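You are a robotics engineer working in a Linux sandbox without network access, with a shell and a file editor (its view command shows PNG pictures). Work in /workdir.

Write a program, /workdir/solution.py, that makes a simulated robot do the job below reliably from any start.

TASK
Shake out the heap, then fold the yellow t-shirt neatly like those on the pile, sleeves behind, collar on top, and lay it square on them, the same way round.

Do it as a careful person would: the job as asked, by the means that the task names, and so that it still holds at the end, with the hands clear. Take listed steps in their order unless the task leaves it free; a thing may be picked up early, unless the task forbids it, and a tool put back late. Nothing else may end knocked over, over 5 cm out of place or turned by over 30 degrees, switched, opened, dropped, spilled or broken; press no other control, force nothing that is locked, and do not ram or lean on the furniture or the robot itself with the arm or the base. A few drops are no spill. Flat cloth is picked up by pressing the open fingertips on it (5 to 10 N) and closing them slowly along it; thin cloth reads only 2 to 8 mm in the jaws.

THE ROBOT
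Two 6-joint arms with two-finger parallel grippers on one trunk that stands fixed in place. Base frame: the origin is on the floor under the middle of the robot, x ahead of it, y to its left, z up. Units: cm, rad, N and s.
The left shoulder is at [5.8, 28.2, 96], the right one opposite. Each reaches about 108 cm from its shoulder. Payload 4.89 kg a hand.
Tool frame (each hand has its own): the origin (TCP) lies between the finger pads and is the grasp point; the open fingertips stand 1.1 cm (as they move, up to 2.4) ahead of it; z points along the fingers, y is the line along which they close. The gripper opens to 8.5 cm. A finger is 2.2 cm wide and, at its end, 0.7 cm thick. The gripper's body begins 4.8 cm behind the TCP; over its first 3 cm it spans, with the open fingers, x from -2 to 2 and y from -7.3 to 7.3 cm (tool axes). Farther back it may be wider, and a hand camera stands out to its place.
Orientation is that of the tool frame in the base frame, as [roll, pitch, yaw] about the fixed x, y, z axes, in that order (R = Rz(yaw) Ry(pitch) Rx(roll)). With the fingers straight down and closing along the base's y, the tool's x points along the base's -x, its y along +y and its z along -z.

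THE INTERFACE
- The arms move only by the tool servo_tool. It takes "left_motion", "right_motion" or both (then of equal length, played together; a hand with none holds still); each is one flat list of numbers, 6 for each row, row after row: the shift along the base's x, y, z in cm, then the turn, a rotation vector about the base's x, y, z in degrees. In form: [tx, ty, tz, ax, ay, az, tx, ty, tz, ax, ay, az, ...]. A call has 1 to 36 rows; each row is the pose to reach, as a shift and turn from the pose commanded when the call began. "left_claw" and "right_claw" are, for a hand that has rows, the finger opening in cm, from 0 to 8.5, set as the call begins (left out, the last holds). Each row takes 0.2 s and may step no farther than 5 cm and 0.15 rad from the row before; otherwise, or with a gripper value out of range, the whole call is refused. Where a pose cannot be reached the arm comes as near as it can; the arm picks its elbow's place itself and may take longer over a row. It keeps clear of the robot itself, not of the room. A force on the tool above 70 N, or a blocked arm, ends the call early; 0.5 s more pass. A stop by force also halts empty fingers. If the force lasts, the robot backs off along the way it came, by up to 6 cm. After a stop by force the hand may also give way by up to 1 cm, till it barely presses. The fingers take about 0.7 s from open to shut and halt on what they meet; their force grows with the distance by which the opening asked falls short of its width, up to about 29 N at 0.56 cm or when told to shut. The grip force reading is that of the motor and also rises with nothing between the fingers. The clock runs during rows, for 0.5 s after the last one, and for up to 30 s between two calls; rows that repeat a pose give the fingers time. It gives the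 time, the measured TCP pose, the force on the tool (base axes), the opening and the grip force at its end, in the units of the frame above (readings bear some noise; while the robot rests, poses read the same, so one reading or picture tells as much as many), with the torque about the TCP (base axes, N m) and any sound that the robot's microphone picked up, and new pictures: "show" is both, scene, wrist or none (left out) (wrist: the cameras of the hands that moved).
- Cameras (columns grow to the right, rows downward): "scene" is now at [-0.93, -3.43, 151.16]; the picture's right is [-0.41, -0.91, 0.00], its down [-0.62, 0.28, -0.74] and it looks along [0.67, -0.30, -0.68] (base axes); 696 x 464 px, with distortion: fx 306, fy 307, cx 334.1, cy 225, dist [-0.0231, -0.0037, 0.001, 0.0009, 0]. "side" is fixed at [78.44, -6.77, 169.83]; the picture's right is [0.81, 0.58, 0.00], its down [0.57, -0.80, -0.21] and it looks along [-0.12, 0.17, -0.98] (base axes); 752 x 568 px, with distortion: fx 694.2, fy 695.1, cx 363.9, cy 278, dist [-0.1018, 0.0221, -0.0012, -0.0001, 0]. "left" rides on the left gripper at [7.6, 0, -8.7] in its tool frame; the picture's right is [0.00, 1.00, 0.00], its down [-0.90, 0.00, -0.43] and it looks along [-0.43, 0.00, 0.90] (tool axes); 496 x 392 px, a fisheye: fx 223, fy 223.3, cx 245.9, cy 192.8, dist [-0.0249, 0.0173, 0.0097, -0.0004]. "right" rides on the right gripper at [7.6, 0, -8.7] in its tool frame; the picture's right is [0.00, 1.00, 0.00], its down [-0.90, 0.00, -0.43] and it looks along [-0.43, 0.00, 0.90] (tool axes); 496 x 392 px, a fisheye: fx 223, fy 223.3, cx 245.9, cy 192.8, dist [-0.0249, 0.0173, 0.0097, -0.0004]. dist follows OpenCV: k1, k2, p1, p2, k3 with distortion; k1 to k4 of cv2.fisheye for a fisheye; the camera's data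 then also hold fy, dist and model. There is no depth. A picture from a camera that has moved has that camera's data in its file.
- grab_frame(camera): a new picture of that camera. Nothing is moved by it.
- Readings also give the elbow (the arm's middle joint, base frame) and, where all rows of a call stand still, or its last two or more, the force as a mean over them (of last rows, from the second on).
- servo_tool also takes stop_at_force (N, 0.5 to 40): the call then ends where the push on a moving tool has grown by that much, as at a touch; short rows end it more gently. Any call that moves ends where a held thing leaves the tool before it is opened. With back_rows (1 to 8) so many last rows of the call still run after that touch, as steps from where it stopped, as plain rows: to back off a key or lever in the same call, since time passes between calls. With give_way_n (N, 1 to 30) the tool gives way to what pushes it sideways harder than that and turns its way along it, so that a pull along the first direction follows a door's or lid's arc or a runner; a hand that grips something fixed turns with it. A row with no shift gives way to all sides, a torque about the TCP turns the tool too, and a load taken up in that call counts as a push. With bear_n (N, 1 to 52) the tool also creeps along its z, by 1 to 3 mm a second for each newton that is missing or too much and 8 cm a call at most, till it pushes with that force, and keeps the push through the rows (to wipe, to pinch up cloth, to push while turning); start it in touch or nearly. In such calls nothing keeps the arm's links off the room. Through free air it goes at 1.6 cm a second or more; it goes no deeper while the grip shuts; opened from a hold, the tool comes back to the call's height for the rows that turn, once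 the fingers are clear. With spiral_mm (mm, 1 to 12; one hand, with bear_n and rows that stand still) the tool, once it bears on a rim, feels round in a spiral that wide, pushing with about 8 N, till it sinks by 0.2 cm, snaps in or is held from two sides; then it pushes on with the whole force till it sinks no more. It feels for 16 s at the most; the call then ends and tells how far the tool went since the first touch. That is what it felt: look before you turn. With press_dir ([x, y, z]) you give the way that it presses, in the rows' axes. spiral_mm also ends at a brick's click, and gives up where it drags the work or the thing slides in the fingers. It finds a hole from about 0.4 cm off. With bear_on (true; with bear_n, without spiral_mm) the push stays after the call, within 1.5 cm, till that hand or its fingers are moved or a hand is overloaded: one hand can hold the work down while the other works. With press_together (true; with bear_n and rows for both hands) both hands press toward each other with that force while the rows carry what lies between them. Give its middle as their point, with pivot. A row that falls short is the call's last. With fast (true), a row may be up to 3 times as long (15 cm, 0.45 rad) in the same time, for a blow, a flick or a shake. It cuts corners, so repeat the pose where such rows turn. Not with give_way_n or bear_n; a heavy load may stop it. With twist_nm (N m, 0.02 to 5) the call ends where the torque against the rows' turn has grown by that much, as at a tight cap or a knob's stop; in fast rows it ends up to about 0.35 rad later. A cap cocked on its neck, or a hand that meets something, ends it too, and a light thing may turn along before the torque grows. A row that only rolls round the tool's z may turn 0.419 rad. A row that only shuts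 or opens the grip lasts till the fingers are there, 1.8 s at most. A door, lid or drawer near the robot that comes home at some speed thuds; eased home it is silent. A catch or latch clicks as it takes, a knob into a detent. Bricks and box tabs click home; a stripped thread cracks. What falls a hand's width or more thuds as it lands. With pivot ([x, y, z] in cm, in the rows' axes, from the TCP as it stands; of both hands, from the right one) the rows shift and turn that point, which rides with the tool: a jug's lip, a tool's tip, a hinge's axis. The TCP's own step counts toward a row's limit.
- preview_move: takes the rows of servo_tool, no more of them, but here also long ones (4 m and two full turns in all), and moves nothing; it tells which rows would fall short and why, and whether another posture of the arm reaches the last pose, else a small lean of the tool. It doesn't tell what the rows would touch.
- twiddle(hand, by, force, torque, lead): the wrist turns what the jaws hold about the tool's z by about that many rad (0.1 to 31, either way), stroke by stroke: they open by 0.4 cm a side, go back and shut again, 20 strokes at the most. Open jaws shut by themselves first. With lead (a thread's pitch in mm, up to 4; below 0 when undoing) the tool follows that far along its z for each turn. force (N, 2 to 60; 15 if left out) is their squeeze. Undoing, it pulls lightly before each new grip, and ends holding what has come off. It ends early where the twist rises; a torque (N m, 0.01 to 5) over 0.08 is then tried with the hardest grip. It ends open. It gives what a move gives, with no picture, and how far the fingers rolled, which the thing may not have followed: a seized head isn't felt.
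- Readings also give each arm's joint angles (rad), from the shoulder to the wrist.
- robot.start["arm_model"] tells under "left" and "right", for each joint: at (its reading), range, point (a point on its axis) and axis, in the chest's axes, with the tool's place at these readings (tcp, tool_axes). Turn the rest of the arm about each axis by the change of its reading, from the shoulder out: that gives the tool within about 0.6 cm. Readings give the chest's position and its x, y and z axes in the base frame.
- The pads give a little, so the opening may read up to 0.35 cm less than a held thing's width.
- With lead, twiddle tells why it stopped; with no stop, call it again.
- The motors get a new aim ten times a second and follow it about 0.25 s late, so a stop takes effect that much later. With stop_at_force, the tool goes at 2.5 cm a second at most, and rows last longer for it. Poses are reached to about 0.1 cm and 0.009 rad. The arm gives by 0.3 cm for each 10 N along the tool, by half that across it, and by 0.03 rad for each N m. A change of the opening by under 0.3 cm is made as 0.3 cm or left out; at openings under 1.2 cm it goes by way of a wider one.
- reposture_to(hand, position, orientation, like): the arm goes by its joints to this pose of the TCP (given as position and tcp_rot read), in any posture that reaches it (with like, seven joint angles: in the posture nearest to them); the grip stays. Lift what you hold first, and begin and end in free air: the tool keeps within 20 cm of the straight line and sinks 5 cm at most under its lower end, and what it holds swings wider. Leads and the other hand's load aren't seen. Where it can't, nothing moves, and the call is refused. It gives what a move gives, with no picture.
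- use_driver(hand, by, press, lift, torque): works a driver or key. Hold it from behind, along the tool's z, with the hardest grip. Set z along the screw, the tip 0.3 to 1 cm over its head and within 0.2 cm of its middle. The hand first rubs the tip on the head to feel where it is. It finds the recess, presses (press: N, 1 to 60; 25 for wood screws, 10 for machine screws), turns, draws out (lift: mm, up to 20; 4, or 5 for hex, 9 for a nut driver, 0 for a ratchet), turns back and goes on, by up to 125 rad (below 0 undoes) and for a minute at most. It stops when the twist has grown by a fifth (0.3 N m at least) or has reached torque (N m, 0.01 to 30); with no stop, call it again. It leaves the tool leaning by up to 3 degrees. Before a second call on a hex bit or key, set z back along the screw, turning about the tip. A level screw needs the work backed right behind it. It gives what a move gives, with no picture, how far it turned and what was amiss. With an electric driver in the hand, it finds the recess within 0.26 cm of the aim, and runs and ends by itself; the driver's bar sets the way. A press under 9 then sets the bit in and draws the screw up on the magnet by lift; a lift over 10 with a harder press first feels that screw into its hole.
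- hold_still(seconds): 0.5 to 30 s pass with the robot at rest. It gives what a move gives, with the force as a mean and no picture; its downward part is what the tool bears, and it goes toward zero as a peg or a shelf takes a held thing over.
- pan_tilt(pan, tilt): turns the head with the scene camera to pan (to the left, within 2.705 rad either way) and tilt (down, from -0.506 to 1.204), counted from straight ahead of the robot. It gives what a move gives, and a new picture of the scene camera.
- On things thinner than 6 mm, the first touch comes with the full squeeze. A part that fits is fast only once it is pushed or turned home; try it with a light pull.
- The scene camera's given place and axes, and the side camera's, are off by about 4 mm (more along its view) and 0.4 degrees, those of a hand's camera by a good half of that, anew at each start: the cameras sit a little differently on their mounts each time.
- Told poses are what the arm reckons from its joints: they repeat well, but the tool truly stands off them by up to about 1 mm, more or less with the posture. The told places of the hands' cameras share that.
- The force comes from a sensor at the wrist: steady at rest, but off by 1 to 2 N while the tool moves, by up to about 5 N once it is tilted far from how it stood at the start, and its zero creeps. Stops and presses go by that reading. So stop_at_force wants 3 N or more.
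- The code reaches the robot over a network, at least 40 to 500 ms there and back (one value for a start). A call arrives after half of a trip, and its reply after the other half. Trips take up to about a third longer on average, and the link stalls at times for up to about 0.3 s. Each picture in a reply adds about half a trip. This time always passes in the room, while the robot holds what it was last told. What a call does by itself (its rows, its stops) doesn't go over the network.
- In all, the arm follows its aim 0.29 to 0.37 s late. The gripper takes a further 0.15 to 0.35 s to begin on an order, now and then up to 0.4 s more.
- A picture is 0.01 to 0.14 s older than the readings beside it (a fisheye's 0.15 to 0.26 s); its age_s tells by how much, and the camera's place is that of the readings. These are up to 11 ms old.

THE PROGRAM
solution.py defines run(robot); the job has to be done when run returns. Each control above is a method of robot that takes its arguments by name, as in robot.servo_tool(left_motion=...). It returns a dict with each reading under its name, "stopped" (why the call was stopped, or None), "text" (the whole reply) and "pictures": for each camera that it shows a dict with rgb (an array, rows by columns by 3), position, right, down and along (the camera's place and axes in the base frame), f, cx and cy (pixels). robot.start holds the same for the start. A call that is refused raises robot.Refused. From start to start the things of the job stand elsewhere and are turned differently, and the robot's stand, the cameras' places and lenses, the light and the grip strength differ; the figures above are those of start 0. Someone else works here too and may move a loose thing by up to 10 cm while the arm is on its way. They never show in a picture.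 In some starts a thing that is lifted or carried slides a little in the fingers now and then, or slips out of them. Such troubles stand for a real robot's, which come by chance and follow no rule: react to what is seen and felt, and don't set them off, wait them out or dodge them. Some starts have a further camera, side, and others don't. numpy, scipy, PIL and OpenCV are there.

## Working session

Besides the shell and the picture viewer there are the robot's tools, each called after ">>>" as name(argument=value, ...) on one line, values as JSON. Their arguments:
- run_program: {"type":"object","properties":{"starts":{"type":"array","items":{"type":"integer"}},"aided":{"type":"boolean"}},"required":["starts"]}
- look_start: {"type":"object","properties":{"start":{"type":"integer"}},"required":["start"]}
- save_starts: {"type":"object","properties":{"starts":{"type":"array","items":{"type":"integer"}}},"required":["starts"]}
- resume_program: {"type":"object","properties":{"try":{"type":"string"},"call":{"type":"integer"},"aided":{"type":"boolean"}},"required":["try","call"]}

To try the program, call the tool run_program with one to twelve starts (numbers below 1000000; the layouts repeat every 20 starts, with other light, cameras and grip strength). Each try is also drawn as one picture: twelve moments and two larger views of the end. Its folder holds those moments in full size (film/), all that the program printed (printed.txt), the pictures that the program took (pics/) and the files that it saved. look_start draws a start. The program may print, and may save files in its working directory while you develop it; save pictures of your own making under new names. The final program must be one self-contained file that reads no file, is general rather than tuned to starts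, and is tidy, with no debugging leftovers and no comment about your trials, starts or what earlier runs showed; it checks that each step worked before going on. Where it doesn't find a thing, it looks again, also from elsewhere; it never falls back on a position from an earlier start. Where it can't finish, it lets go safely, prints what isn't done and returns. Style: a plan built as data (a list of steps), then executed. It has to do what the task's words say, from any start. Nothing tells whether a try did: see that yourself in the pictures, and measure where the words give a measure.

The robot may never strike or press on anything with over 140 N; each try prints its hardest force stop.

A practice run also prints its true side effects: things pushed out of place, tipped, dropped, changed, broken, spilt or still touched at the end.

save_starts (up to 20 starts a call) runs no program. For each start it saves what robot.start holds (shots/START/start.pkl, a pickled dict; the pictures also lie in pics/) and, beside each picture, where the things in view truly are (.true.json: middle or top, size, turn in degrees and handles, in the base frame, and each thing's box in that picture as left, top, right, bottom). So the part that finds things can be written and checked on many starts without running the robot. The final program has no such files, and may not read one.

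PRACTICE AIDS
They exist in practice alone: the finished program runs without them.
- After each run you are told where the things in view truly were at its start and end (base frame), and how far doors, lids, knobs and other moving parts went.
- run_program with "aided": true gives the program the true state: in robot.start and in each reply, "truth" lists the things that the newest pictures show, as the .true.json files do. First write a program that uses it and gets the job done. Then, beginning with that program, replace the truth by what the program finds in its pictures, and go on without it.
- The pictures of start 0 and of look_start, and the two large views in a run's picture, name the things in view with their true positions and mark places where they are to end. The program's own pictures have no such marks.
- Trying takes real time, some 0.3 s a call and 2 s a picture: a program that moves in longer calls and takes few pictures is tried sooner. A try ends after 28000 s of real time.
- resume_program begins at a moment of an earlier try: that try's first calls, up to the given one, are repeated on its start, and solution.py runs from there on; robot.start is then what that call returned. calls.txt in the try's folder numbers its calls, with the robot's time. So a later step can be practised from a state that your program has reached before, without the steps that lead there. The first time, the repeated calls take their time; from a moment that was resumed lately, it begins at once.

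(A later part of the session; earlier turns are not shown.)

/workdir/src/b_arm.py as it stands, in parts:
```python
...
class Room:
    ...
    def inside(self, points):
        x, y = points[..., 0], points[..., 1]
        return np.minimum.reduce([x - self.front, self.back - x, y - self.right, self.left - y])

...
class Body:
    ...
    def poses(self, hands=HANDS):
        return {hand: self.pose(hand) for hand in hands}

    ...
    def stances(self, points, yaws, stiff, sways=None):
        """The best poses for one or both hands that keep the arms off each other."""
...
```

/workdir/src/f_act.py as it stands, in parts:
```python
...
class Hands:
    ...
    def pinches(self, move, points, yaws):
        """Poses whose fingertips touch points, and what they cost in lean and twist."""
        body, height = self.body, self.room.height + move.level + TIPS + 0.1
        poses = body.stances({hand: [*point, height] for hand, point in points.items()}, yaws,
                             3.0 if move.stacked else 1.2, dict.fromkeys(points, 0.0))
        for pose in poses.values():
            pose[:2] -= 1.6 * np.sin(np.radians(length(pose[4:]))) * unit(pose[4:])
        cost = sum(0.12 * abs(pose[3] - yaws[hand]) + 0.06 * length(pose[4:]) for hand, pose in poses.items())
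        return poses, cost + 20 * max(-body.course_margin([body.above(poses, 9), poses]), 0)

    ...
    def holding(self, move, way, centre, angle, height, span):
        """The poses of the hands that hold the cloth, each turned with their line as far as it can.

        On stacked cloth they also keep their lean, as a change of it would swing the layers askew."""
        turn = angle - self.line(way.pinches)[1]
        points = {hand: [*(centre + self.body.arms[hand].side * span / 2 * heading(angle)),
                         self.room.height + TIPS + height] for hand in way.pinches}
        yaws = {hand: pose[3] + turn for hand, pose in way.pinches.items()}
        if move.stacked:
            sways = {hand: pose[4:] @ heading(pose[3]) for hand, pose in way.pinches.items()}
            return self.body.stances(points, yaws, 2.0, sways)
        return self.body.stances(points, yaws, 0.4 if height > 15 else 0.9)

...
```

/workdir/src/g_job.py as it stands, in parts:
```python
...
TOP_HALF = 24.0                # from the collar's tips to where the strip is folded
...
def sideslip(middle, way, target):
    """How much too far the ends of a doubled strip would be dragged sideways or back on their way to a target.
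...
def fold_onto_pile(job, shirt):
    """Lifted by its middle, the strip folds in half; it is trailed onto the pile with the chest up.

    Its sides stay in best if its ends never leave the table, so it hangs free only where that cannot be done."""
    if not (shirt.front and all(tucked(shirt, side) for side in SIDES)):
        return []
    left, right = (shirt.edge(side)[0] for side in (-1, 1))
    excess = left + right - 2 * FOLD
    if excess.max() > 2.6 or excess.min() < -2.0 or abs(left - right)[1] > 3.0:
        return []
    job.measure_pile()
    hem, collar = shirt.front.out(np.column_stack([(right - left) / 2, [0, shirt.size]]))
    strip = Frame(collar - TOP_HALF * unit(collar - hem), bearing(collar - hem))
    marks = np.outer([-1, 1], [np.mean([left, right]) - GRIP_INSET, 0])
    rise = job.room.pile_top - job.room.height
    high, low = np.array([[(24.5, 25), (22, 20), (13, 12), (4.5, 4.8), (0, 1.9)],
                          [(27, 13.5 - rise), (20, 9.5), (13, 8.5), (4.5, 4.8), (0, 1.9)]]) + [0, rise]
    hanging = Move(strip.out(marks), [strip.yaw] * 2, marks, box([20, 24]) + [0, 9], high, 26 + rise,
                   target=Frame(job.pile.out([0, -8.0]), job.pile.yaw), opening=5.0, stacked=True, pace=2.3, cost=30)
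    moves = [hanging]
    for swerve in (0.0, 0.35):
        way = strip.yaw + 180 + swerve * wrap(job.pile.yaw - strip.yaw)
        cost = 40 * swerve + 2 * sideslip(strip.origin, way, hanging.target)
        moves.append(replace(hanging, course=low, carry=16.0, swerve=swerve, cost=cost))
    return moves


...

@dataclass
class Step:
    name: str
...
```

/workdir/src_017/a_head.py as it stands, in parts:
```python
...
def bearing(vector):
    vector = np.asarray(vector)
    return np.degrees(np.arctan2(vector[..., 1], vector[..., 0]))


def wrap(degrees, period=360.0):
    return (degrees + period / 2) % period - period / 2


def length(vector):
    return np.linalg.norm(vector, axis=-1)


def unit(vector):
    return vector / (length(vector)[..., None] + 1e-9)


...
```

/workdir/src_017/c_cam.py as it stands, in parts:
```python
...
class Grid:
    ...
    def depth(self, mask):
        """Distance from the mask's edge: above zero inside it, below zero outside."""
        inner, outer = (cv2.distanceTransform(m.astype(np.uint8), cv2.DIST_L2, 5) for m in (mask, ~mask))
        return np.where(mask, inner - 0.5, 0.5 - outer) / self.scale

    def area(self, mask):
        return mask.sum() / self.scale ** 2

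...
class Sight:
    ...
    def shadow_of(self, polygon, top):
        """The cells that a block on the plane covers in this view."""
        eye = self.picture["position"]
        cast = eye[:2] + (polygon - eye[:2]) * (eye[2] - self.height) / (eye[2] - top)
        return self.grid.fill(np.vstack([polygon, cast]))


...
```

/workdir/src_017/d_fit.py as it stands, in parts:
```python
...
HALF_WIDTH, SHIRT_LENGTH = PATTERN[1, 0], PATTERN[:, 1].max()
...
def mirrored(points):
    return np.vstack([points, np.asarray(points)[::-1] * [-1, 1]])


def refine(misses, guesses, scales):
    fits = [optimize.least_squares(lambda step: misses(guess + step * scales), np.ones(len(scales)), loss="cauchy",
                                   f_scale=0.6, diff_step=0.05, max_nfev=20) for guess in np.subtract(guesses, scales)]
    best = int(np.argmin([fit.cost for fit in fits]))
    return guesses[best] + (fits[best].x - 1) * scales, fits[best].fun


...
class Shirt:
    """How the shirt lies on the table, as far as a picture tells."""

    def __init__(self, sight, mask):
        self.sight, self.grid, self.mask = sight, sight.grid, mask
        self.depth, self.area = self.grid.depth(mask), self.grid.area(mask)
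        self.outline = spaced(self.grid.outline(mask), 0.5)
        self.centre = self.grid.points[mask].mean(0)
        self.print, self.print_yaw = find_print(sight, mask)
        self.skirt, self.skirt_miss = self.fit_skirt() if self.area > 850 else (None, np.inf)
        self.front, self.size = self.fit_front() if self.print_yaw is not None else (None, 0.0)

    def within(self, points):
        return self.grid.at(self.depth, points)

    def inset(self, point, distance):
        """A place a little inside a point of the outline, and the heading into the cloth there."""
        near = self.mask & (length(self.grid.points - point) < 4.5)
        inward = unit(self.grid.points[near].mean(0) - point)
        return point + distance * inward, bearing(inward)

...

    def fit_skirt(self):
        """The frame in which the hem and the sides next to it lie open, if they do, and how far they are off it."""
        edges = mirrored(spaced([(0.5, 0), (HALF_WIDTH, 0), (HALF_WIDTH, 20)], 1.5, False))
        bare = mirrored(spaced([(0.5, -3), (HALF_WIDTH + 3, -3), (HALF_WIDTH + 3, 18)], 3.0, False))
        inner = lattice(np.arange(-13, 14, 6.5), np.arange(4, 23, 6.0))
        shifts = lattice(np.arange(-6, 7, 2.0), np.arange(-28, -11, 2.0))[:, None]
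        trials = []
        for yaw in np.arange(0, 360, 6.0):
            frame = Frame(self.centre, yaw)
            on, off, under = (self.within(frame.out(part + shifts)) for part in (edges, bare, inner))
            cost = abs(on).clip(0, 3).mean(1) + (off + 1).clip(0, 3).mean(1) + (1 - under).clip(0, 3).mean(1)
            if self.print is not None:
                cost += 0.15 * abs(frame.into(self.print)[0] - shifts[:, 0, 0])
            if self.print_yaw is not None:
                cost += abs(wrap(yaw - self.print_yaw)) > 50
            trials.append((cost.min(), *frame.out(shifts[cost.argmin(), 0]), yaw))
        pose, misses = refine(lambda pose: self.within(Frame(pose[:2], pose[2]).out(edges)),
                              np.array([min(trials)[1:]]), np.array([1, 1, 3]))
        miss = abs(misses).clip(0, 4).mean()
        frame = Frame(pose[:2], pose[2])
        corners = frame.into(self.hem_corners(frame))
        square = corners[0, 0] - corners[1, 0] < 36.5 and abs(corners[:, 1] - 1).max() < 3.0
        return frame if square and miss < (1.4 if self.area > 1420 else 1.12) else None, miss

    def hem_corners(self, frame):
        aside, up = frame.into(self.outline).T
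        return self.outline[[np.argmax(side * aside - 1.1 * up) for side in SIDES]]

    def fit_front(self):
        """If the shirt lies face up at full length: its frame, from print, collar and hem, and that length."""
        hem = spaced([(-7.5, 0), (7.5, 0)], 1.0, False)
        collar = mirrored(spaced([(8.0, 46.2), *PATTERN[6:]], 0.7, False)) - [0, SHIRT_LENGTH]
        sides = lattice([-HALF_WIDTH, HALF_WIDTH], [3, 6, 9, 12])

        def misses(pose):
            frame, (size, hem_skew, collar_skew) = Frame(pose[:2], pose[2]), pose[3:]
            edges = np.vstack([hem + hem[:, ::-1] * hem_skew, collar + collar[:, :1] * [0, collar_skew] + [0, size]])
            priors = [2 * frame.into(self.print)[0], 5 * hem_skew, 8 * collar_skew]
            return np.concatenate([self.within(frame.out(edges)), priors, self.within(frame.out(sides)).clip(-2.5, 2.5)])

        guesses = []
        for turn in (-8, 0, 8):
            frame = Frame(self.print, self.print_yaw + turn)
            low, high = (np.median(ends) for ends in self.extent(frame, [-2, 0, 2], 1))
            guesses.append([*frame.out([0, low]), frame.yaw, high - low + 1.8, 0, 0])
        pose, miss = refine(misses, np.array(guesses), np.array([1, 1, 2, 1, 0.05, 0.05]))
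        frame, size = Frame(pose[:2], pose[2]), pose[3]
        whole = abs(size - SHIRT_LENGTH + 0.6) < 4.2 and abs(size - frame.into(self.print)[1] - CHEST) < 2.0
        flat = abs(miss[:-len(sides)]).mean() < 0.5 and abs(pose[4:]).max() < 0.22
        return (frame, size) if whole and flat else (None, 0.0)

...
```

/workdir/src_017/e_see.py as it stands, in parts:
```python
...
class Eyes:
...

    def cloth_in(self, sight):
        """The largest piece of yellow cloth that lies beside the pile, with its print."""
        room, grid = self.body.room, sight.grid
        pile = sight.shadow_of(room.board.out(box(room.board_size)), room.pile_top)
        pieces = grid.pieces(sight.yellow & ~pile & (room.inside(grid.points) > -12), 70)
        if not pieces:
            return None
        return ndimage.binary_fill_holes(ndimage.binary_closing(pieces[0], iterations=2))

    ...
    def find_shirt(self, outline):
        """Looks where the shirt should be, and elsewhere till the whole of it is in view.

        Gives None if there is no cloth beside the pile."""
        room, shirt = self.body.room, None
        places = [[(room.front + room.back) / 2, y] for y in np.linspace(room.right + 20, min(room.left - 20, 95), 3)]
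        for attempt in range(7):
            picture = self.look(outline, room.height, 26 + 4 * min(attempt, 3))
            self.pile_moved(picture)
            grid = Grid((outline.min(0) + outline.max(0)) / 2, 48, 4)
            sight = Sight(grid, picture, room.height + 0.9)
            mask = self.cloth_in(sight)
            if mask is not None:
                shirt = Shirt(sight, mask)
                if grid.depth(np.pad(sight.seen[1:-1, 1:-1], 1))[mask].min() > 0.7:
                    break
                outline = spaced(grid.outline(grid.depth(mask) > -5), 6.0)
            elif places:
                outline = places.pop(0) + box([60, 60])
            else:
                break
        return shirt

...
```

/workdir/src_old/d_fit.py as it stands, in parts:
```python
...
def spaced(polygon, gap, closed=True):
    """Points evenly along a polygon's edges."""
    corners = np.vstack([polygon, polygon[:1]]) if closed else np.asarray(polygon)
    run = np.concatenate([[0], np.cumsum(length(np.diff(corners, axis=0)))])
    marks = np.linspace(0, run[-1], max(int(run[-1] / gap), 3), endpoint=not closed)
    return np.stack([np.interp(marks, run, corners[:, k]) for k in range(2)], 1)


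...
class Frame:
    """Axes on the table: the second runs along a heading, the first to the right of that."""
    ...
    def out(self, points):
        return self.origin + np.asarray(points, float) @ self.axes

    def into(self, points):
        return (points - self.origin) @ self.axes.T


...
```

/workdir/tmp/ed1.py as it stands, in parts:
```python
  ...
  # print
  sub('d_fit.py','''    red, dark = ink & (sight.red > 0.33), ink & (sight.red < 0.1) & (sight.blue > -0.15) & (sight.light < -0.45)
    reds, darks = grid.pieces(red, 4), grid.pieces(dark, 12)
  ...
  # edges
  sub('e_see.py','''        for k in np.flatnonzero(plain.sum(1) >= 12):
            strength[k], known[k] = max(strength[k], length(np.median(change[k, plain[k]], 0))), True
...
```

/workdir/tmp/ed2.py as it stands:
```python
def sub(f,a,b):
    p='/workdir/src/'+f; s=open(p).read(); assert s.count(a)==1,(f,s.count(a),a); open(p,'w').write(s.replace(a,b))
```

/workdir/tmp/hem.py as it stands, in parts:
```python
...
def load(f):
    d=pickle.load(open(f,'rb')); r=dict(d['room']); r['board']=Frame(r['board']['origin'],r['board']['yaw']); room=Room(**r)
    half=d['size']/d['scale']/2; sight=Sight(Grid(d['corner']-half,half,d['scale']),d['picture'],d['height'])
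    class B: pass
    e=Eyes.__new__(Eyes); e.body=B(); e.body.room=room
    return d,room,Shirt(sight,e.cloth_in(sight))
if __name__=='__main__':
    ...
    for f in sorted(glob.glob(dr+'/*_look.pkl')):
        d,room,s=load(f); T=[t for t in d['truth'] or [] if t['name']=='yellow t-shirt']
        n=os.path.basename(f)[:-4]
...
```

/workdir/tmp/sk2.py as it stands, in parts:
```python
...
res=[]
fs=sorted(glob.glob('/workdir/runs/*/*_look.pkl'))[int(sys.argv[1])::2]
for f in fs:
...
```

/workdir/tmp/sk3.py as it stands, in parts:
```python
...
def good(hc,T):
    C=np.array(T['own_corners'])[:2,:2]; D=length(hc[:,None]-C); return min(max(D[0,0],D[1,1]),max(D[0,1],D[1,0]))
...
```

```bash
cd /workdir && cp -r src src_018 && cat tmp/ed2.py && python3 - <<'E'
exec(open('/workdir/tmp/ed2.py').read())
sub('d_fit.py','''    def __init__(self, sight, mask):
        self.sight, self.grid, self.mask = sight, sight.grid, mask
        self.depth, self.area = self.grid.depth(mask), self.grid.area(mask)
''','''    def __init__(self, sight, mask, hidden):
        self.sight, self.grid, self.mask = sight, sight.grid, mask
        self.depth, self.area = self.grid.depth(mask), self.grid.area(mask)
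        self.plain_to_see = (-self.grid.depth(hidden) - 0.5).clip(0, 1)
''')
sub('d_fit.py','''        self.skirt, self.skirt_miss = self.fit_skirt() if self.area > 850 else (None, np.inf)
''','''        self.skirt = self.fit_skirt() if self.area > 850 else None
''')
sub('d_fit.py','''    def inset(self, point, distance):''','''    def off_outline(self, points):
        """How far points are from the outline, as far as the pile does not hide it."""
        return self.within(points) * self.grid.at(self.plain_to_see, points)

    def creases(self):
        """The points at which the cloth is darker than round about them."""
        cloth = ndimage.binary_erosion(self.sight.yellow & (self.depth > 0.6), iterations=3).astype(np.float32)
        near, far = (cv2.GaussianBlur(self.sight.light * cloth, (0, 0), blur)
                     / (cv2.GaussianBlur(cloth, (0, 0), blur) + 1e-6) for blur in (1.5, 6.0))
        return self.grid.points[(cloth > 0) & (near - far < -0.06)]

    def inset(self, point, distance):''')
sub('d_fit.py','''    def fit_skirt(self):
        """The frame in which the hem and the sides next to it lie open, if they do, and how far they are off it."""
        edges = mirrored(spaced([(0.5, 0), (HALF_WIDTH, 0), (HALF_WIDTH, 20)], 1.5, False))
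        bare =''','''    def skirt_guesses(self, edges):
        """The few poses at which the hem and the sides next to it fit the outline best."""
        bare =''')
sub('d_fit.py','''        pose, misses = refine(lambda pose: self.within(Frame(pose[:2], pose[2]).out(edges)),
                              np.array([min(trials)[1:]]), np.array([1, 1, 3]))
        miss = abs(misses).clip(0, 4).mean()
        frame = Frame(pose[:2], pose[2])
        corners = frame.into(self.hem_corners(frame))
        square = corners[0, 0] - corners[1, 0] < 36.5 and abs(corners[:, 1] - 1).max() < 3.0
        return frame if square and miss < (1.4 if self.area > 1420 else 1.12) else None, miss
''','''        trials = np.array(trials)
        peaks = trials[trials[:, 0] == ndimage.minimum_filter1d(trials[:, 0], 11, mode="wrap")]
        return peaks[np.argsort(peaks[:, 0])[:4], 1:]

    def fit_skirt(self):
        """The frame in which the hem and the sides next to it lie open, if they do.

        The print tells which edge is the hem; where it does not show, the hem is the edge far from the creases."""
        edges = mirrored(spaced([(0.5, 0), (HALF_WIDTH, 0), (HALF_WIDTH, 20)], 1.5, False))
        creases, best, least = self.creases(), None, 2.65
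        for guess in self.skirt_guesses(edges):
            pose, misses = refine(lambda pose: self.within(Frame(pose[:2], pose[2]).out(edges)), guess[None], [1, 1, 3])
            frame = Frame(pose[:2], pose[2])
            corners = frame.into(self.hem_corners(frame))
            if self.print_yaw is None:
                doubt = 3 * ((frame.into(creases)[:, 1] < 12).sum() + 16) / (len(creases) + 64)
            else:
                doubt = 0.3 + abs(wrap(frame.yaw - self.print_yaw)) / 13
            doubt += abs(misses).clip(0, 4).mean()
            if corners[0, 0] - corners[1, 0] < 36.5 and abs(corners[:, 1] - 1).max() < 3.0 and doubt < least:
                best, least = frame, doubt
        return best
''')
sub('d_fit.py','''            priors = [2 * frame.into(self.print)[0], 5 * hem_skew, 8 * collar_skew]
            return np.concatenate([self.within(frame.out(edges)), priors, self.within(frame.out(sides)).clip(-2.5, 2.5)])
''','''            priors = [2 * frame.into(self.print)[0], 5 * hem_skew, 8 * collar_skew, 0.2 * (size - SHIRT_LENGTH)]
            return np.concatenate([self.off_outline(frame.out(edges)), priors,
                                   self.off_outline(frame.out(sides)).clip(-2.5, 2.5)])
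''')
sub('d_fit.py','''            guesses.append([*frame.out([0, low]), frame.yaw, high - low + 1.8, 0, 0])
''','''            if self.grid.at(self.plain_to_see, frame.out([0, low])) < 1:
                low = high + 1.8 - SHIRT_LENGTH
            guesses.append([*frame.out([0, low]), frame.yaw, high - low + 1.8, 0, 0])
''')
sub('e_see.py','''    def cloth_in(self, sight):
        """The largest piece of yellow cloth that lies beside the pile, with its print."""
        room, grid = self.body.room, sight.grid
        pile = sight.shadow_of(room.board.out(box(room.board_size)), room.pile_top)
        pieces = grid.pieces(sight.yellow & ~pile & (room.inside(grid.points) > -12), 70)
''','''    def pile_in(self, sight):
        room = self.body.room
        return sight.shadow_of(room.board.out(box(room.board_size)), room.pile_top)

    def cloth_in(self, sight):
        """The largest piece of yellow cloth that lies beside the pile, with its print."""
        room, grid = self.body.room, sight.grid
        pieces = grid.pieces(sight.yellow & ~self.pile_in(sight) & (room.inside(grid.points) > -12), 70)
''')
sub('e_see.py','shirt = Shirt(sight, mask)','shirt = Shirt(sight, mask, self.pile_in(sight))')
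E
sed -i 's/Shirt(sight,e.cloth_in(sight))/Shirt(sight,e.cloth_in(sight),e.pile_in(sight))/' tmp/hem.py
cat > tmp/sk5.py <<'E'
from hem import *
res=[]
fs=sorted(glob.glob('/workdir/runs/*/*_look.pkl'))[int(sys.argv[1])::2]
for f in fs:
    try: d,room,s=load(f)
    except Exception as e: print(f,repr(e)); continue
    T=[t for t in d['truth'] or [] if t['name']=='yellow t-shirt']
    if not T: continue
    res.append(dict(f=f,area=s.area,yaw=s.print_yaw,front=s.front and (*s.front.origin,s.front.yaw,s.size),hc=s.skirt is not None and s.hem_corners(s.skirt),T=T[0],sk=s.skirt and s.skirt.yaw))
pickle.dump(res,open(f'sk5_{sys.argv[1]}.pkl','wb')); print(len(res))
E
cat > tmp/sk6.py <<'E'
from hem import *
from sk3 import good
R=pickle.load(open('sk5_0.pkl','rb'))+pickle.load(open('sk5_1.pkl','rb'))
O={r['f']:r for r in pickle.load(open('sk2_0.pkl','rb'))+pickle.load(open('sk2_1.pkl','rb'))}
tp=0
for r in sorted(R,key=lambda r:r['f']):
    n=r['f'].split('runs/')[1][:15]; o=O.get(r['f'])
    if o and bool(r['front'])!=o['front']: print('front changed',n,r['front'] and np.round(r['front'],1))
    if r['front']: continue
    if r['hc'] is not False:
        e=good(r['hc'],r['T'])
        if e<5: tp+=1
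        else: print('FP',n,round(e),r['yaw'] and round(wrap(r['yaw']-r['sk'])))
    elif o and min(good(c['hc'],r['T']) for c in o['c'])<5: print('FN',n)
print(tp)
E
cd tmp; (python3 sk5.py 0 & python3 sk5.py 1; wait) | tail -5; python3 sk6.py
```

```text
def sub(f,a,b):
    p='/workdir/src/'+f; s=open(p).read(); assert s.count(a)==1,(f,s.count(a),a); open(p,'w').write(s.replace(a,b))
246
246
front changed 009_start317/08 None
FP 015_start426/03 5 None
FN 015_start436/08
FP 015_start473/06 6 -11
FP 015_start473/08 6 -10
FP 015_start473/09 5 None
FN 016_start644/14
FN 016_start666/14
FP 016_start711/12 6 -1
FP 018_start902/03 21 None
FN 018_start906/10
FP 018_start906/11 33 None
front changed 018_start913/04 [ 54.6  54.1 -43.7  46.3]
front changed 018_start913/05 [ 53.6  56.9 -45.6  47.7]
front changed 018_start913/06 [ 51.9  57.1 -46.2  47.9]
FP 018_start915/04 15 None
FP 018_start915/07 14 -19
100
```

```bash
cd /workdir && python3 - <<'E'
exec(open('/workdir/tmp/ed2.py').read())
sub('f_act.py','''@dataclass
class Move:''','''def by_fingertips(poses):
    """Shifts leaning hands so that their fingertips come to where the TCPs were."""
    return {hand: pose - np.pad(1.6 * np.sin(np.radians(length(pose[4:]))) * unit(pose[4:]), (0, 4))
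            for hand, pose in poses.items()}


@dataclass
class Move:''')
sub('f_act.py','''        poses = body.stances({hand: [*point, height] for hand, point in points.items()}, yaws,
                             3.0 if move.stacked else 1.2, dict.fromkeys(points, 0.0))
        for pose in poses.values():
            pose[:2] -= 1.6 * np.sin(np.radians(length(pose[4:]))) * unit(pose[4:])
''','''        poses = by_fingertips(body.stances({hand: [*point, height] for hand, point in points.items()}, yaws,
                                           3.0 if move.stacked else 1.2, dict.fromkeys(points, 0.0)))
''')
sub('f_act.py','return self.body.stances(points, yaws, 2.0, sways)','return by_fingertips(self.body.stances(points, yaws, 2.0, sways))')
sub('g_job.py','''    strip = Frame(collar - TOP_HALF * unit(collar - hem), bearing(collar - hem))
''','''    turn = wrap(job.pile.yaw - bearing(collar - hem))
    strip = Frame(collar - TOP_HALF * unit(collar - hem), bearing(collar - hem) - HEM_DRIFT * turn)
''')
sub('g_job.py','''        way = strip.yaw + 180 + swerve * wrap(job.pile.yaw - strip.yaw)
        cost = 40 * swerve + 2 * sideslip(strip.origin, way, hanging.target)
''','''        cost = 40 * swerve + 2 * sideslip(strip.origin, strip.yaw + 180 + swerve * turn, hanging.target)
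''')
sub('g_job.py','''CONE =''','''HEM_DRIFT = 0.027              # the hem drifts outward as the strip is turned, so it is folded askew by this share
CONE =''')
sub('g_job.py','job.pile.out([0, -8.0])','job.pile.out([0.2, -8.0])')
E
python3 -c "
import cv2
cv2.imwrite('/workdir/tmp/o.png',cv2.resize(cv2.imread('/workdir/runs/009_start317/08_look.png'),(600,600)))"; grep -A1 '08_look' runs/009_start317/log.txt | cut -c1-200; sed -n 1,60p tmp/dry.py
```

```text
LOOK 08_look area 1344 print [37.7278742  47.22314925] yaw -83.17175094194431 size 50.2 flat False [[10.5, 9.5], 0.6] [[16.4, 21.2], 9.3]
CAPPED
import os,glob,sys
os.chdir('/workdir/tmp'); exec(open('/workdir/devx.py').read())
sys.path.insert(0,'/workdir'); from fake import Fake
class FS:
    def __init__(s,place,poly,prt):
        s.grid=g=Grid(place.out(np.mean(poly,0)),48,4)
        def fill(P):
            m=np.zeros((g.size,g.size),np.uint8); cv2.fillPoly(m,[(g.cells(place.out(P))[:,::-1]*8).astype(np.int32)],1,shift=3); return m>0
        s.mask=fill(poly); s.seen=np.ones_like(s.mask); el=lambda v,a,b: fill(np.array([0,v])+heading(np.arange(0,360,20))*[a,b])&prt
        r,d=el(29.3,2.8,1.5),el(22,5.3,2); s.yellow=s.mask&~r&~d; s.red=r*0.6; s.blue=s.yellow*-0.8; s.light=d*-0.9
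def half(f): return np.array([(0,0),(f[0],0),(f[1],45.7),*PATTERN[6:]])
def draw(im,P,c,closed=True): cv2.polylines(im,[((np.array([125,100])-P)[:,::-1]*2.2*8).astype(np.int32)],closed,c,1,cv2.LINE_AA,3)
ims=[]
_tr=Body.transit
def tr(self,goals,**o):
    try: return _tr(self,goals,**o)
    except Setback as e:
        pickle.dump((k,self.poses(),goals),open('tf_%d_%d.pkl'%(k,it),'wb')); print('TF',{h:p.round().tolist() for h,p in self.poses().items()},{h:p.round().tolist() for h,p in goals.items()}); raise
Body.transit=tr
for k in eval(sys.argv[1]):
    f=Fake(k); job=Job(f); b=job.body; room=b.room=job.room=true_room(k); room.left=room.right+145; H=job.hands=Hands(b,job.eyes)
    job.eyes.still_there=lambda *a:True; job.eyes.view_pile=lambda *r:Top(np.array([[-10,-11.5],[10.5,10.5]]),None,None); room.height=73.6; room.pile_top=78.6
    T=[t for t in f.start['truth'] if t['name']=='yellow t-shirt'][0]; c=np.array(T['centre'][:2]); tip=np.array(T['own_corners'][2][:2])
    poly=heading(np.arange(-80,261,20))*9; poly=np.vstack([poly,[(-1.4,-11.5),(1.4,-11.5)]]); fs=FS(Frame(c,bearing(c-tip)),poly,False)
    im=np.full((250,340,3),255,np.uint8); draw(im,room.board.out(box(room.board_size)),(0,0,0)); draw(im,np.array([(room.front,room.right),(room.back,room.right),(room.back,room.left),(room.front,room.left)]),(0,0,0))
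    out=[]
    for it in range(7):
        sh=Shirt(fs,fs.mask); t=time.process_time()
        try: job.eyes.look(spaced(sh.outline,6.0),74,26)
        except Setback as e: out.append('LOOKFAIL '+str({h:p.round() for h,p in b.poses().items()}))
        try: n,move,way=job.choose(sh)
        except Setback as e: out.append('FAIL '+str(e)); break
        t=time.process_time()-t; job.tried[n]+=1; job.let_go=way.ends()
        keys=[way.pinches,*H.lifting(move,way),*H.laying(move,way)]
        pin=' '.join('%d/%d'%(abs(wrap(p[3]+90-move.closings[0 if len(way.pinches)==1 else int(np.argmin(length(move.points-p[:2])))],180)),length(p[4:])) for p in way.pinches.values())
        out.append(f"{'ABCDEF'[n]}{'h' if n==2 and abs(move.marks[0,1]-move.marks[1,1])<5 else ''} {H.line(way.pinches)[1]:.0f}>{way.angle:.0f} [{pin}] L{max(length(p[4:]) for q in keys for p in q.values()):.0f}/{max(length(p[4:]) for p in keys[-1].values()):.0f} m{b.course_margin(keys):.1f} {t:.1f}s")
        if n==5: out.append('at %s sw%s c%d '%(move.points.mean(0).round(),move.swerve,move.cost)+' '.join('%d,%d'%tuple(p[4:]@heading(p[3])*np.sign(heading(p[3])@(q['left']-q['right'])[:2]) for p in q.values()) for q in keys)+' tw '+str([round(wrap(keys[-1][h][3]-keys[0][h][3]-way.angle+H.line(way.pinches)[1])) for h in HANDS]))
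        try: H.make(sh,move,way)
        except Setback as e: out.append('SETBACK '+str(e))
        H.touches=[73.6]; room.height=73.6; room.pile_top=78.6
        if n==5: break
        s=np.sign(move.marks[0,0]); Fh=FOLD
        poly=[np.array([(0,-2),(8,18),(9,43),(1,41),(-7,22)]),mirrored([(17.6,0),(17.6,28),(27,33),(25,35)]),mirrored(PATTERN),np.vstack([half(Fh)*[s,1],PATTERN[::-1]*[-s,1]]),mirrored(half(Fh))][n]
        fs=FS(way.place(),poly,n>=2); draw(im,way.place().out(poly),[(200,200,200),(255,150,0),(0,170,0),(0,0,255),(255,0,255)][n])
    print(k,int(f.s['t']),' | '.join(out),flush=True); cv2.putText(im,str(k),(3,14),0,.5,(0,0,255),1); ims.append(im)
while len(ims)%5: ims.append(ims[0]*0)
cv2.imwrite('dry%s.png'%sys.argv[1][6:8].strip(',)'),np.vstack([np.hstack(ims[i:i+5]) for i in range(0,len(ims),5)]))
```

View /workdir/tmp/o.png

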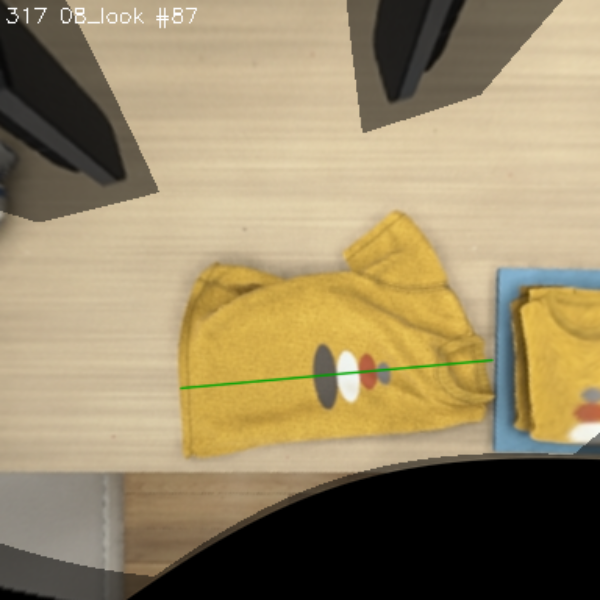

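```bash
cd /workdir && python3 - <<'E'
exec(open('/workdir/tmp/ed2.py').read())
sub('d_fit.py','def __init__(self, sight, mask, hidden):','def __init__(self, sight, mask, pile):')
sub('d_fit.py','(-self.grid.depth(hidden) - 0.5).clip(0, 1)','(-self.grid.depth(pile & sight.yellow) - 0.5).clip(0, 1)')
sub('d_fit.py','as far as the pile does not hide it','as far as it can be told from the pile')
E
sed -i 's/Shirt(fs,fs.mask)/Shirt(fs,fs.mask,fs.mask\&False)/' tmp/dry.py; cd tmp; (python3 sk5.py 0 & python3 sk5.py 1; wait) | tail -5; python3 sk6.py; bash dryall.sh
```

```text
246
246
front changed 009_start305/04 None
front changed 009_start305/05 None
FP 015_start426/03 5 None
FN 015_start436/08
FP 015_start473/06 6 -11
FP 015_start473/08 6 -10
FP 015_start473/09 5 None
FN 016_start644/14
FN 016_start666/14
FP 016_start711/12 6 -1
FP 018_start902/03 21 None
FN 018_start906/10
FP 018_start906/11 33 None
front changed 018_start913/04 [ 54.5  54.2 -43.7  46.3]
front changed 018_start913/05 [ 55.3  54.7 -45.1  45. ]
front changed 018_start913/06 [ 54.2  54.8 -46.4  44.6]
FP 018_start915/04 15 None
FP 018_start915/07 14 -19
102
0 188 A 15>10 [0/0] L30/0 m2.6 | B 90>75 [0/0 0/0] L24/0 m0.9 | Ch 75>60 [0/0 0/0] L48/30 m1.0 | D 149>90 [0/0 37/40] L42/0 m0.8 | E 90>90 [0/0 0/0] L0/0 m2.6 | F -2>91 [0/10 0/20] L30/20 m0.1 | at [78.  8.] sw0.0 c0 -10,20 -10,20 -5,25 -10,29 -10,20 -10,20 -10,20 -10,20 -10,20 -10,20 -10,20 -10,20 -10,20 -10,20 tw [0, 0]
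1 188 A 17>20 [0/0] L24/0 m1.4 | B 100>75 [0/0 0/0] L24/0 m1.0 | Ch 75>60 [0/0 0/0] L48/6 m0.9 | D 149>90 [0/0 45/40] L48/0 m0.9 | E 90>90 [0/0 0/0] L0/0 m2.6 | F -2>93 [0/10 0/20] L30/20 m0.1 | at [78.  6.] sw0.0 c0 -10,19 -5,24 0,29 -10,29 -9,20 -10,20 -10,20 -10,19 -9,19 -9,19 -9,19 -9,19 -9,19 -9,19 tw [0, 0]
2 185 A 0>0 [0/0] L6/0 m1.0 | B 79>75 [0/0 0/0] L18/0 m0.9 | Ch 75>8 [0/0 0/0] L72/6 m1.1 | D 98>98 [0/0 0/20] L30/6 m0.8 | E 97>97 [0/0 0/0] L0/0 m1.6 | F 6>88 [0/0 0/30] L30/30 m1.1 | at [80.  8.] sw0.0 c0 0,30 0,30 0,30 0,30 0,30 0,30 0,30 0,29 0,30 0,30 0,30 0,30 0,30 0,30 tw [0, 0]
3 188 A 7>10 [0/0] L24/0 m1.1 | B 90>75 [0/0 0/0] L24/0 m0.7 | Ch 75>22 [0/0 0/0] L66/12 m0.8 | D 112>98 [0/0 0/0] L42/0 m0.8 | E 98>98 [0/0 0/10] L10/0 m1.1 | F 5>103 [0/10 0/20] L30/20 m0.1 | at [79.  7.] sw0.0 c0 -10,20 -5,25 0,30 -10,20 -10,20 -10,20 -9,19 -10,20 -10,20 -10,20 -10,20 -10,20 -10,20 -10,20 tw [0, 0]
4 189 A 33>30 [0/0] L30/0 m2.3 | B 109>98 [0/0 0/0] L18/0 m0.9 | Ch 97>60 [0/0 0/0] L24/0 m1.0 | D 150>90 [0/0 0/0] L24/0 m0.9 | E 90>90 [0/0 0/0] L0/0 m2.6 | F -2>88 [0/10 0/20] L30/20 m0.1 | at [72. -5.] sw0.0 c0 -9,19 -4,24 0,29 -9,19 -10,20 -9,19 -10,20 -10,20 -10,20 -10,20 -10,20 -10,20 -10,20 -10,20 tw [0, 0]
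5 182 A 12>10 [0/0] L12/0 m1.0 | B 90>75 [0/0 0/0] L18/0 m0.9 | Ch 75>0 [0/0 0/0] L60/30 m0.4 | D 90>90 [0/0 0/0] L30/0 m0.0 | E 90>90 [0/0 0/0] L0/0 m2.6 | F -2>82 [0/10 0/20] L20/20 m0.1 | at [75.  7.] sw0.0 c0 -10,20 -10,20 -10,20 -10,20 -9,19 -10,20 -10,20 -10,20 -10,20 -10,20 -10,20 -10,20 -10,20 -10,20 tw [0, 0]
6 189 A 13>10 [0/0] L30/0 m1.7 | B 90>75 [0/0 0/0] L24/6 m1.9 | Ch 75>52 [0/0 0/0] L36/6 m0.6 | D 142>90 [0/0 15/20] L42/0 m1.3 | E 90>90 [0/0 0/0] L0/0 m1.1 | F -2>85 [0/5 0/20] L45/25 m0.1 | at [81.  9.] sw0.0 c14 -4,19 -4,25 0,30 -4,44 -5,25 -5,25 -5,25 -5,25 -5,25 -5,25 -5,25 -5,25 -5,25 -5,25 tw [0, 0]
7 188 A 6>10 [0/0] L24/0 m1.5 | B 90>90 [0/0 0/0] L18/0 m1.3 | Ch 90>45 [0/0 0/0] L30/6 m0.8 | D 135>98 [0/0 0/0] L30/0 m0.8 | E 98>98 [0/0 0/0] L0/0 m2.6 | F 5>92 [0/5 0/15] L25/15 m0.8 | at [77. -0.] sw0.0 c1 -5,15 -5,15 0,25 -5,20 -5,14 -5,15 -5,15 -4,14 -5,15 -5,15 -5,15 -5,15 -5,15 -5,15 tw [0, 0]
8 183 A 11>10 [0/0] L18/0 m1.0 | B 90>68 [0/0 0/0] L24/0 m0.8 | Ch 67>0 [0/9 0/0] L72/30 m-0.1 | D 90>98 [0/0 0/0] L48/0 m1.0 | E 98>98 [0/0 0/15] L15/6 m1.3 | F 5>83 [0/10 0/20] L45/20 m0.1 | at [76. 16.] sw0.0 c0 -10,20 -10,20 -10,20 -10,45 -10,19 -9,20 -10,19 -10,20 -10,20 -10,20 -10,20 -10,20 -10,20 tw [0, 0]
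9 186 A -10>10 [0/0] L18/0 m1.2 | B 90>82 [0/0 0/0] L30/18 m1.0 | Ch 82>0 [0/5 0/0] L78/18 m-0.1 | D 90>90 [0/0 0/0] L30/0 m0.1 | E 90>90 [0/0 0/0] L0/0 m2.6 | F -2>99 [0/10 0/20] L25/20 m0.5 | at [76.  7.] sw0.0 c0 -10,20 -10,20 -5,25 -10,25 -10,20 -10,20 -10,20 -10,19 -10,20 -10,20 -10,20 -10,20 -10,20 -10,20 -10,20 tw [0, 0]
10 186 A 3>0 [0/0] L24/0 m1.1 | B 79>90 [0/0 0/0] L36/36 m0.8 | Ch 90>45 [0/5 0/0] L60/36 m0.9 | D 133>90 [0/0 67/45] L60/0 m0.9 | E 90>90 [0/0 0/10] L10/6 m1.7 | F -2>90 [0/10 0/20] L45/20 m0.1 | at [78. 18.] sw0.0 c0 -10,19 -10,19 -10,19 -10,45 -10,35 -10,20 -10,20 -10,20 -10,20 -10,20 -10,20 -10,20 -10,20 -10,20 tw [0, 0]
11 188 A 22>20 [0/0] L30/0 m1.7 | B 100>98 [0/0 0/0] L18/0 m1.6 | Ch 97>38 [0/0 0/0] L54/0 m0.9 | D 127>90 [0/0 0/0] L30/0 m1.3 | E 90>90 [0/0 0/0] L0/0 m2.6 | F -2>91 [0/10 0/20] L30/20 m0.1 | at [76.  2.] sw0.0 c2 -10,20 -5,25 0,30 -10,20 -10,20 -10,20 -10,20 -10,20 -10,20 -10,20 -10,20 -10,20 -10,20 -10,20 tw [0, 0]
12 187 A 0>0 [0/0] L36/0 m0.9 | B 79>75 [0/0 0/0] L18/0 m1.7 | Ch 75>45 [0/0 0/0] L30/6 m0.8 | D 135>98 [0/0 0/0] L48/0 m1.1 | E 98>98 [0/0 0/20] L20/6 m1.2 | F 5>92 [0/10 0/20] L30/20 m0.1 | at [80.  8.] sw0.0 c22 -10,20 -5,25 0,30 -10,25 -10,20 -10,20 -10,20 -10,20 -10,20 -10,20 -10,20 -10,20 -10,20 -10,20 tw [0, 0]
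13 188 A -7>-10 [0/0] L18/0 m1.0 | B 69>82 [0/0 0/0] L42/42 m0.6 | Ch 82>52 [0/5 22/0] L42/24 m0.0 | D 145>82 [7/5 30/25] L48/0 m0.1 | E 83>83 [0/0 0/20] L20/12 m1.3 | F -5>76 [0/20 75/44] L45/45 m0.5 | at [70. 42.] swNone c30 -20,-44 -20,-44 -20,45 -19,45 -19,45 -20,45 -20,45 -20,45 -20,45 -20,45 -20,45 -20,45 tw [0, -60]
14 184 A 29>10 [0/0] L12/0 m1.0 | B 90>82 [0/0 0/0] L24/12 m1.1 | Ch 82>0 [0/0 0/0] L72/18 m0.1 | D 90>90 [0/0 0/0] L30/0 m0.0 | E 90>90 [0/0 0/0] L0/0 m2.6 | F -2>87 [0/10 0/20] L25/20 m0.1 | at [75.  8.] sw0.0 c0 -10,20 -10,20 -10,20 -10,24 -10,20 -10,20 -10,20 -10,20 -9,19 -9,19 -9,19 -9,19 -9,19 -9,19 tw [0, 0]
15 183 A 3>10 [0/0] L12/0 m1.1 | B 90>90 [0/0 0/0] L30/30 m0.3 | Ch 90>-8 [0/0 0/0] L60/18 m0.6 | D 83>90 [0/0 0/0] L12/0 m1.0 | E 90>90 [0/0 0/0] L0/0 m2.6 | F -2>80 [0/0 0/30] L40/30 m1.0 | at [80. 12.] sw0.0 c0 0,30 0,30 0,30 0,39 0,30 0,30 0,29 0,30 0,30 0,30 0,30 0,30 0,30 0,30 tw [0, 0]
16 186 A 34>10 [0/0] L18/0 m1.7 | B 90>90 [0/0 0/0] L36/36 m0.9 | Ch 90>0 [0/5 0/0] L72/36 m-0.6 | D 90>90 [0/0 0/0] L42/0 m1.0 | E 90>90 [0/0 0/4] L5/0 m1.0 | F -2>92 [0/9 0/19] L45/20 m0.1 | at [80. 13.] sw0.0 c0 -10,19 -10,19 -5,24 -10,45 -9,30 -10,20 -9,19 -10,20 -10,20 -10,20 -10,20 -10,20 -10,20 -10,20 tw [0, 0]
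17 184 A -10>0 [0/0] L12/0 m2.2 | B 79>75 [0/0 0/0] L18/0 m1.4 | Ch 75>8 [0/0 0/0] L72/0 m0.8 | D 98>98 [0/0 0/0] L24/0 m0.9 | E 97>97 [0/0 0/0] L0/0 m2.6 | F 5>89 [0/0 0/30] L30/30 m1.1 | at [79.  8.] sw0.0 c0 0,30 0,30 0,30 0,30 0,30 0,30 0,30 0,30 0,30 0,30 0,30 0,30 0,30 0,30 tw [0, 0]
18 183 A -0>10 [0/0] L24/0 m1.3 | B 90>90 [0/0 0/0] L36/36 m0.7 | Ch 90>0 [0/0 0/0] L72/54 m-0.2 | D 90>98 [0/0 0/0] L66/0 m1.2 | E 97>98 [0/0 15/29] L30/18 m1.2 | F 5>87 [0/0 0/30] L45/30 m0.6 | at [79. 21.] sw0.0 c0 0,30 0,30 0,30 0,45 0,39 0,30 0,30 0,30 0,30 0,30 0,30 0,30 0,30 0,30 tw [0, 0]
19 189 A 26>30 [0/0] L18/0 m1.4 | B 109>82 [0/0 0/0] L24/0 m1.6 | Ch 82>45 [0/0 0/0] L30/6 m1.0 | D 135>82 [0/0 0/0] L24/0 m0.5 | E 83>83 [0/0 0/0] L0/0 m2.6 | F -10>75 [0/10 0/20] L25/20 m0.1 | at [72. -2.] sw0.0 c0 -10,19 -10,19 -5,25 -10,19 -9,20 -10,20 -10,20 -10,19 -9,19 -9,19 -9,19 -9,19 -9,19 -9,19 tw [0, 0]
```

View /workdir/tmp/dry.png

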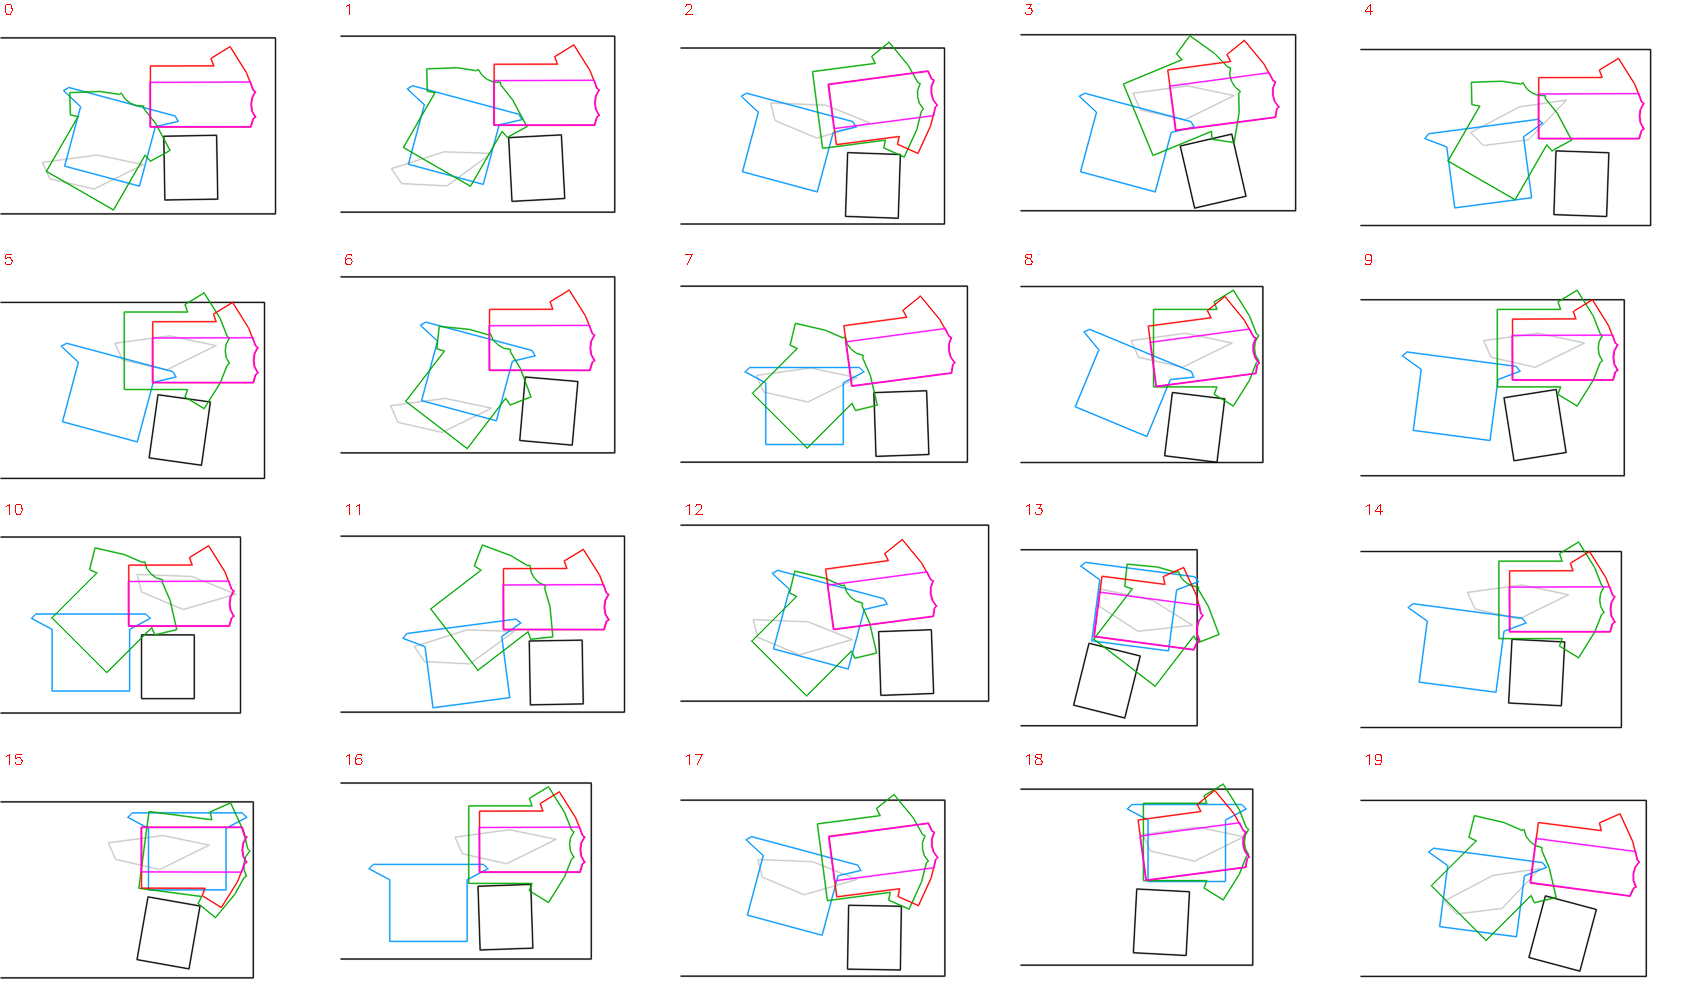

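```bash
cd /workdir && cat tmp/fmap.py; cd tmp; cat > t4.py <<'E'
from hem import *
for n in ('04','05'):
    d,room,s=load(f'/workdir/runs/009_start305/{n}_look.pkl')
    g=Shirt.fit_front.__globals__; R=g['refine']
    def rr(m,gs,sc):
        p,miss=R(m,gs,sc)
        if len(sc)==6: print(n,p.round(2),abs(miss[:-8]).mean().round(2),p[3]-Frame(p[:2],p[2]).into(s.print)[1])
        return p,miss
    g['refine']=rr; s.fit_front(); g['refine']=R
E
python3 t4.py; grep LOOK /workdir/runs/009_start305/log.txt | cut -c1-200 | sed -n 4,5p
```

```text
exec(open('/workdir/tmp/l13.py').read().split('for yaw in')[0])
job.measure_pile=lambda:None; job.pile=Frame(room.board.origin,room.board.yaw)
class S:
    size=47.5
    def __init__(s,f): s.front=f
    def edge(s,side): return FOLD-float(sys.argv[2]),0.2
def tryit(x,y,yaw,verbose=False):
    sh=S(Frame(Frame([x,y],yaw).out([0,-23.5]),yaw)); r=H.plan(fold_onto_pile(job,sh))
    if not r: return '        x        '
    move,way=r; m=H.margin(move,way,way.pinches,*H.lifting(move,way))
    return ' %s%3d/%3d%3d/%3d%s'%({None:'h',0.0:' ',0.35:'s'}[move.swerve],*(v for p in way.pinches.values() for v in (wrap(p[3]-yaw-90,180),p[4:]@heading(yaw+90))),'!' if m<-0.4 else ' ')
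if len(sys.argv)<4:
  for yaw in (-100,-90,-78):
    print('yaw',yaw,list(range(int(room.board.origin[1])+12,int(room.board.origin[1])-20,-6)))
    for x in range(92,70,-3):
        print(x,''.join(tryit(x,y,yaw) for y in range(int(room.board.origin[1])+12,int(room.board.origin[1])-20,-6)),flush=True)
04 [ 7.215e+01  3.228e+01 -8.338e+01  4.808e+01 -3.100e-01 -6.000e-02] 0.27 20.55403753743967
05 [ 7.221e+01  3.277e+01 -8.321e+01  4.845e+01 -2.500e-01  1.000e-02] 0.31 21.68080368842996
LOOK 04_look area 1530 print [75.99431251  5.01121833] yaw -86.79286398846828 size 47.5 flat False [[11.5, 23.1], 8.5] [[17.6, 18.3], 8.2]
LOOK 05_look area 1565 print [75.54329709  6.20485036] yaw -85.32446411185997 size 48.3 flat False [[11.5, 23.6], 8.4] [[18.2, 17.6], 8.7]
```

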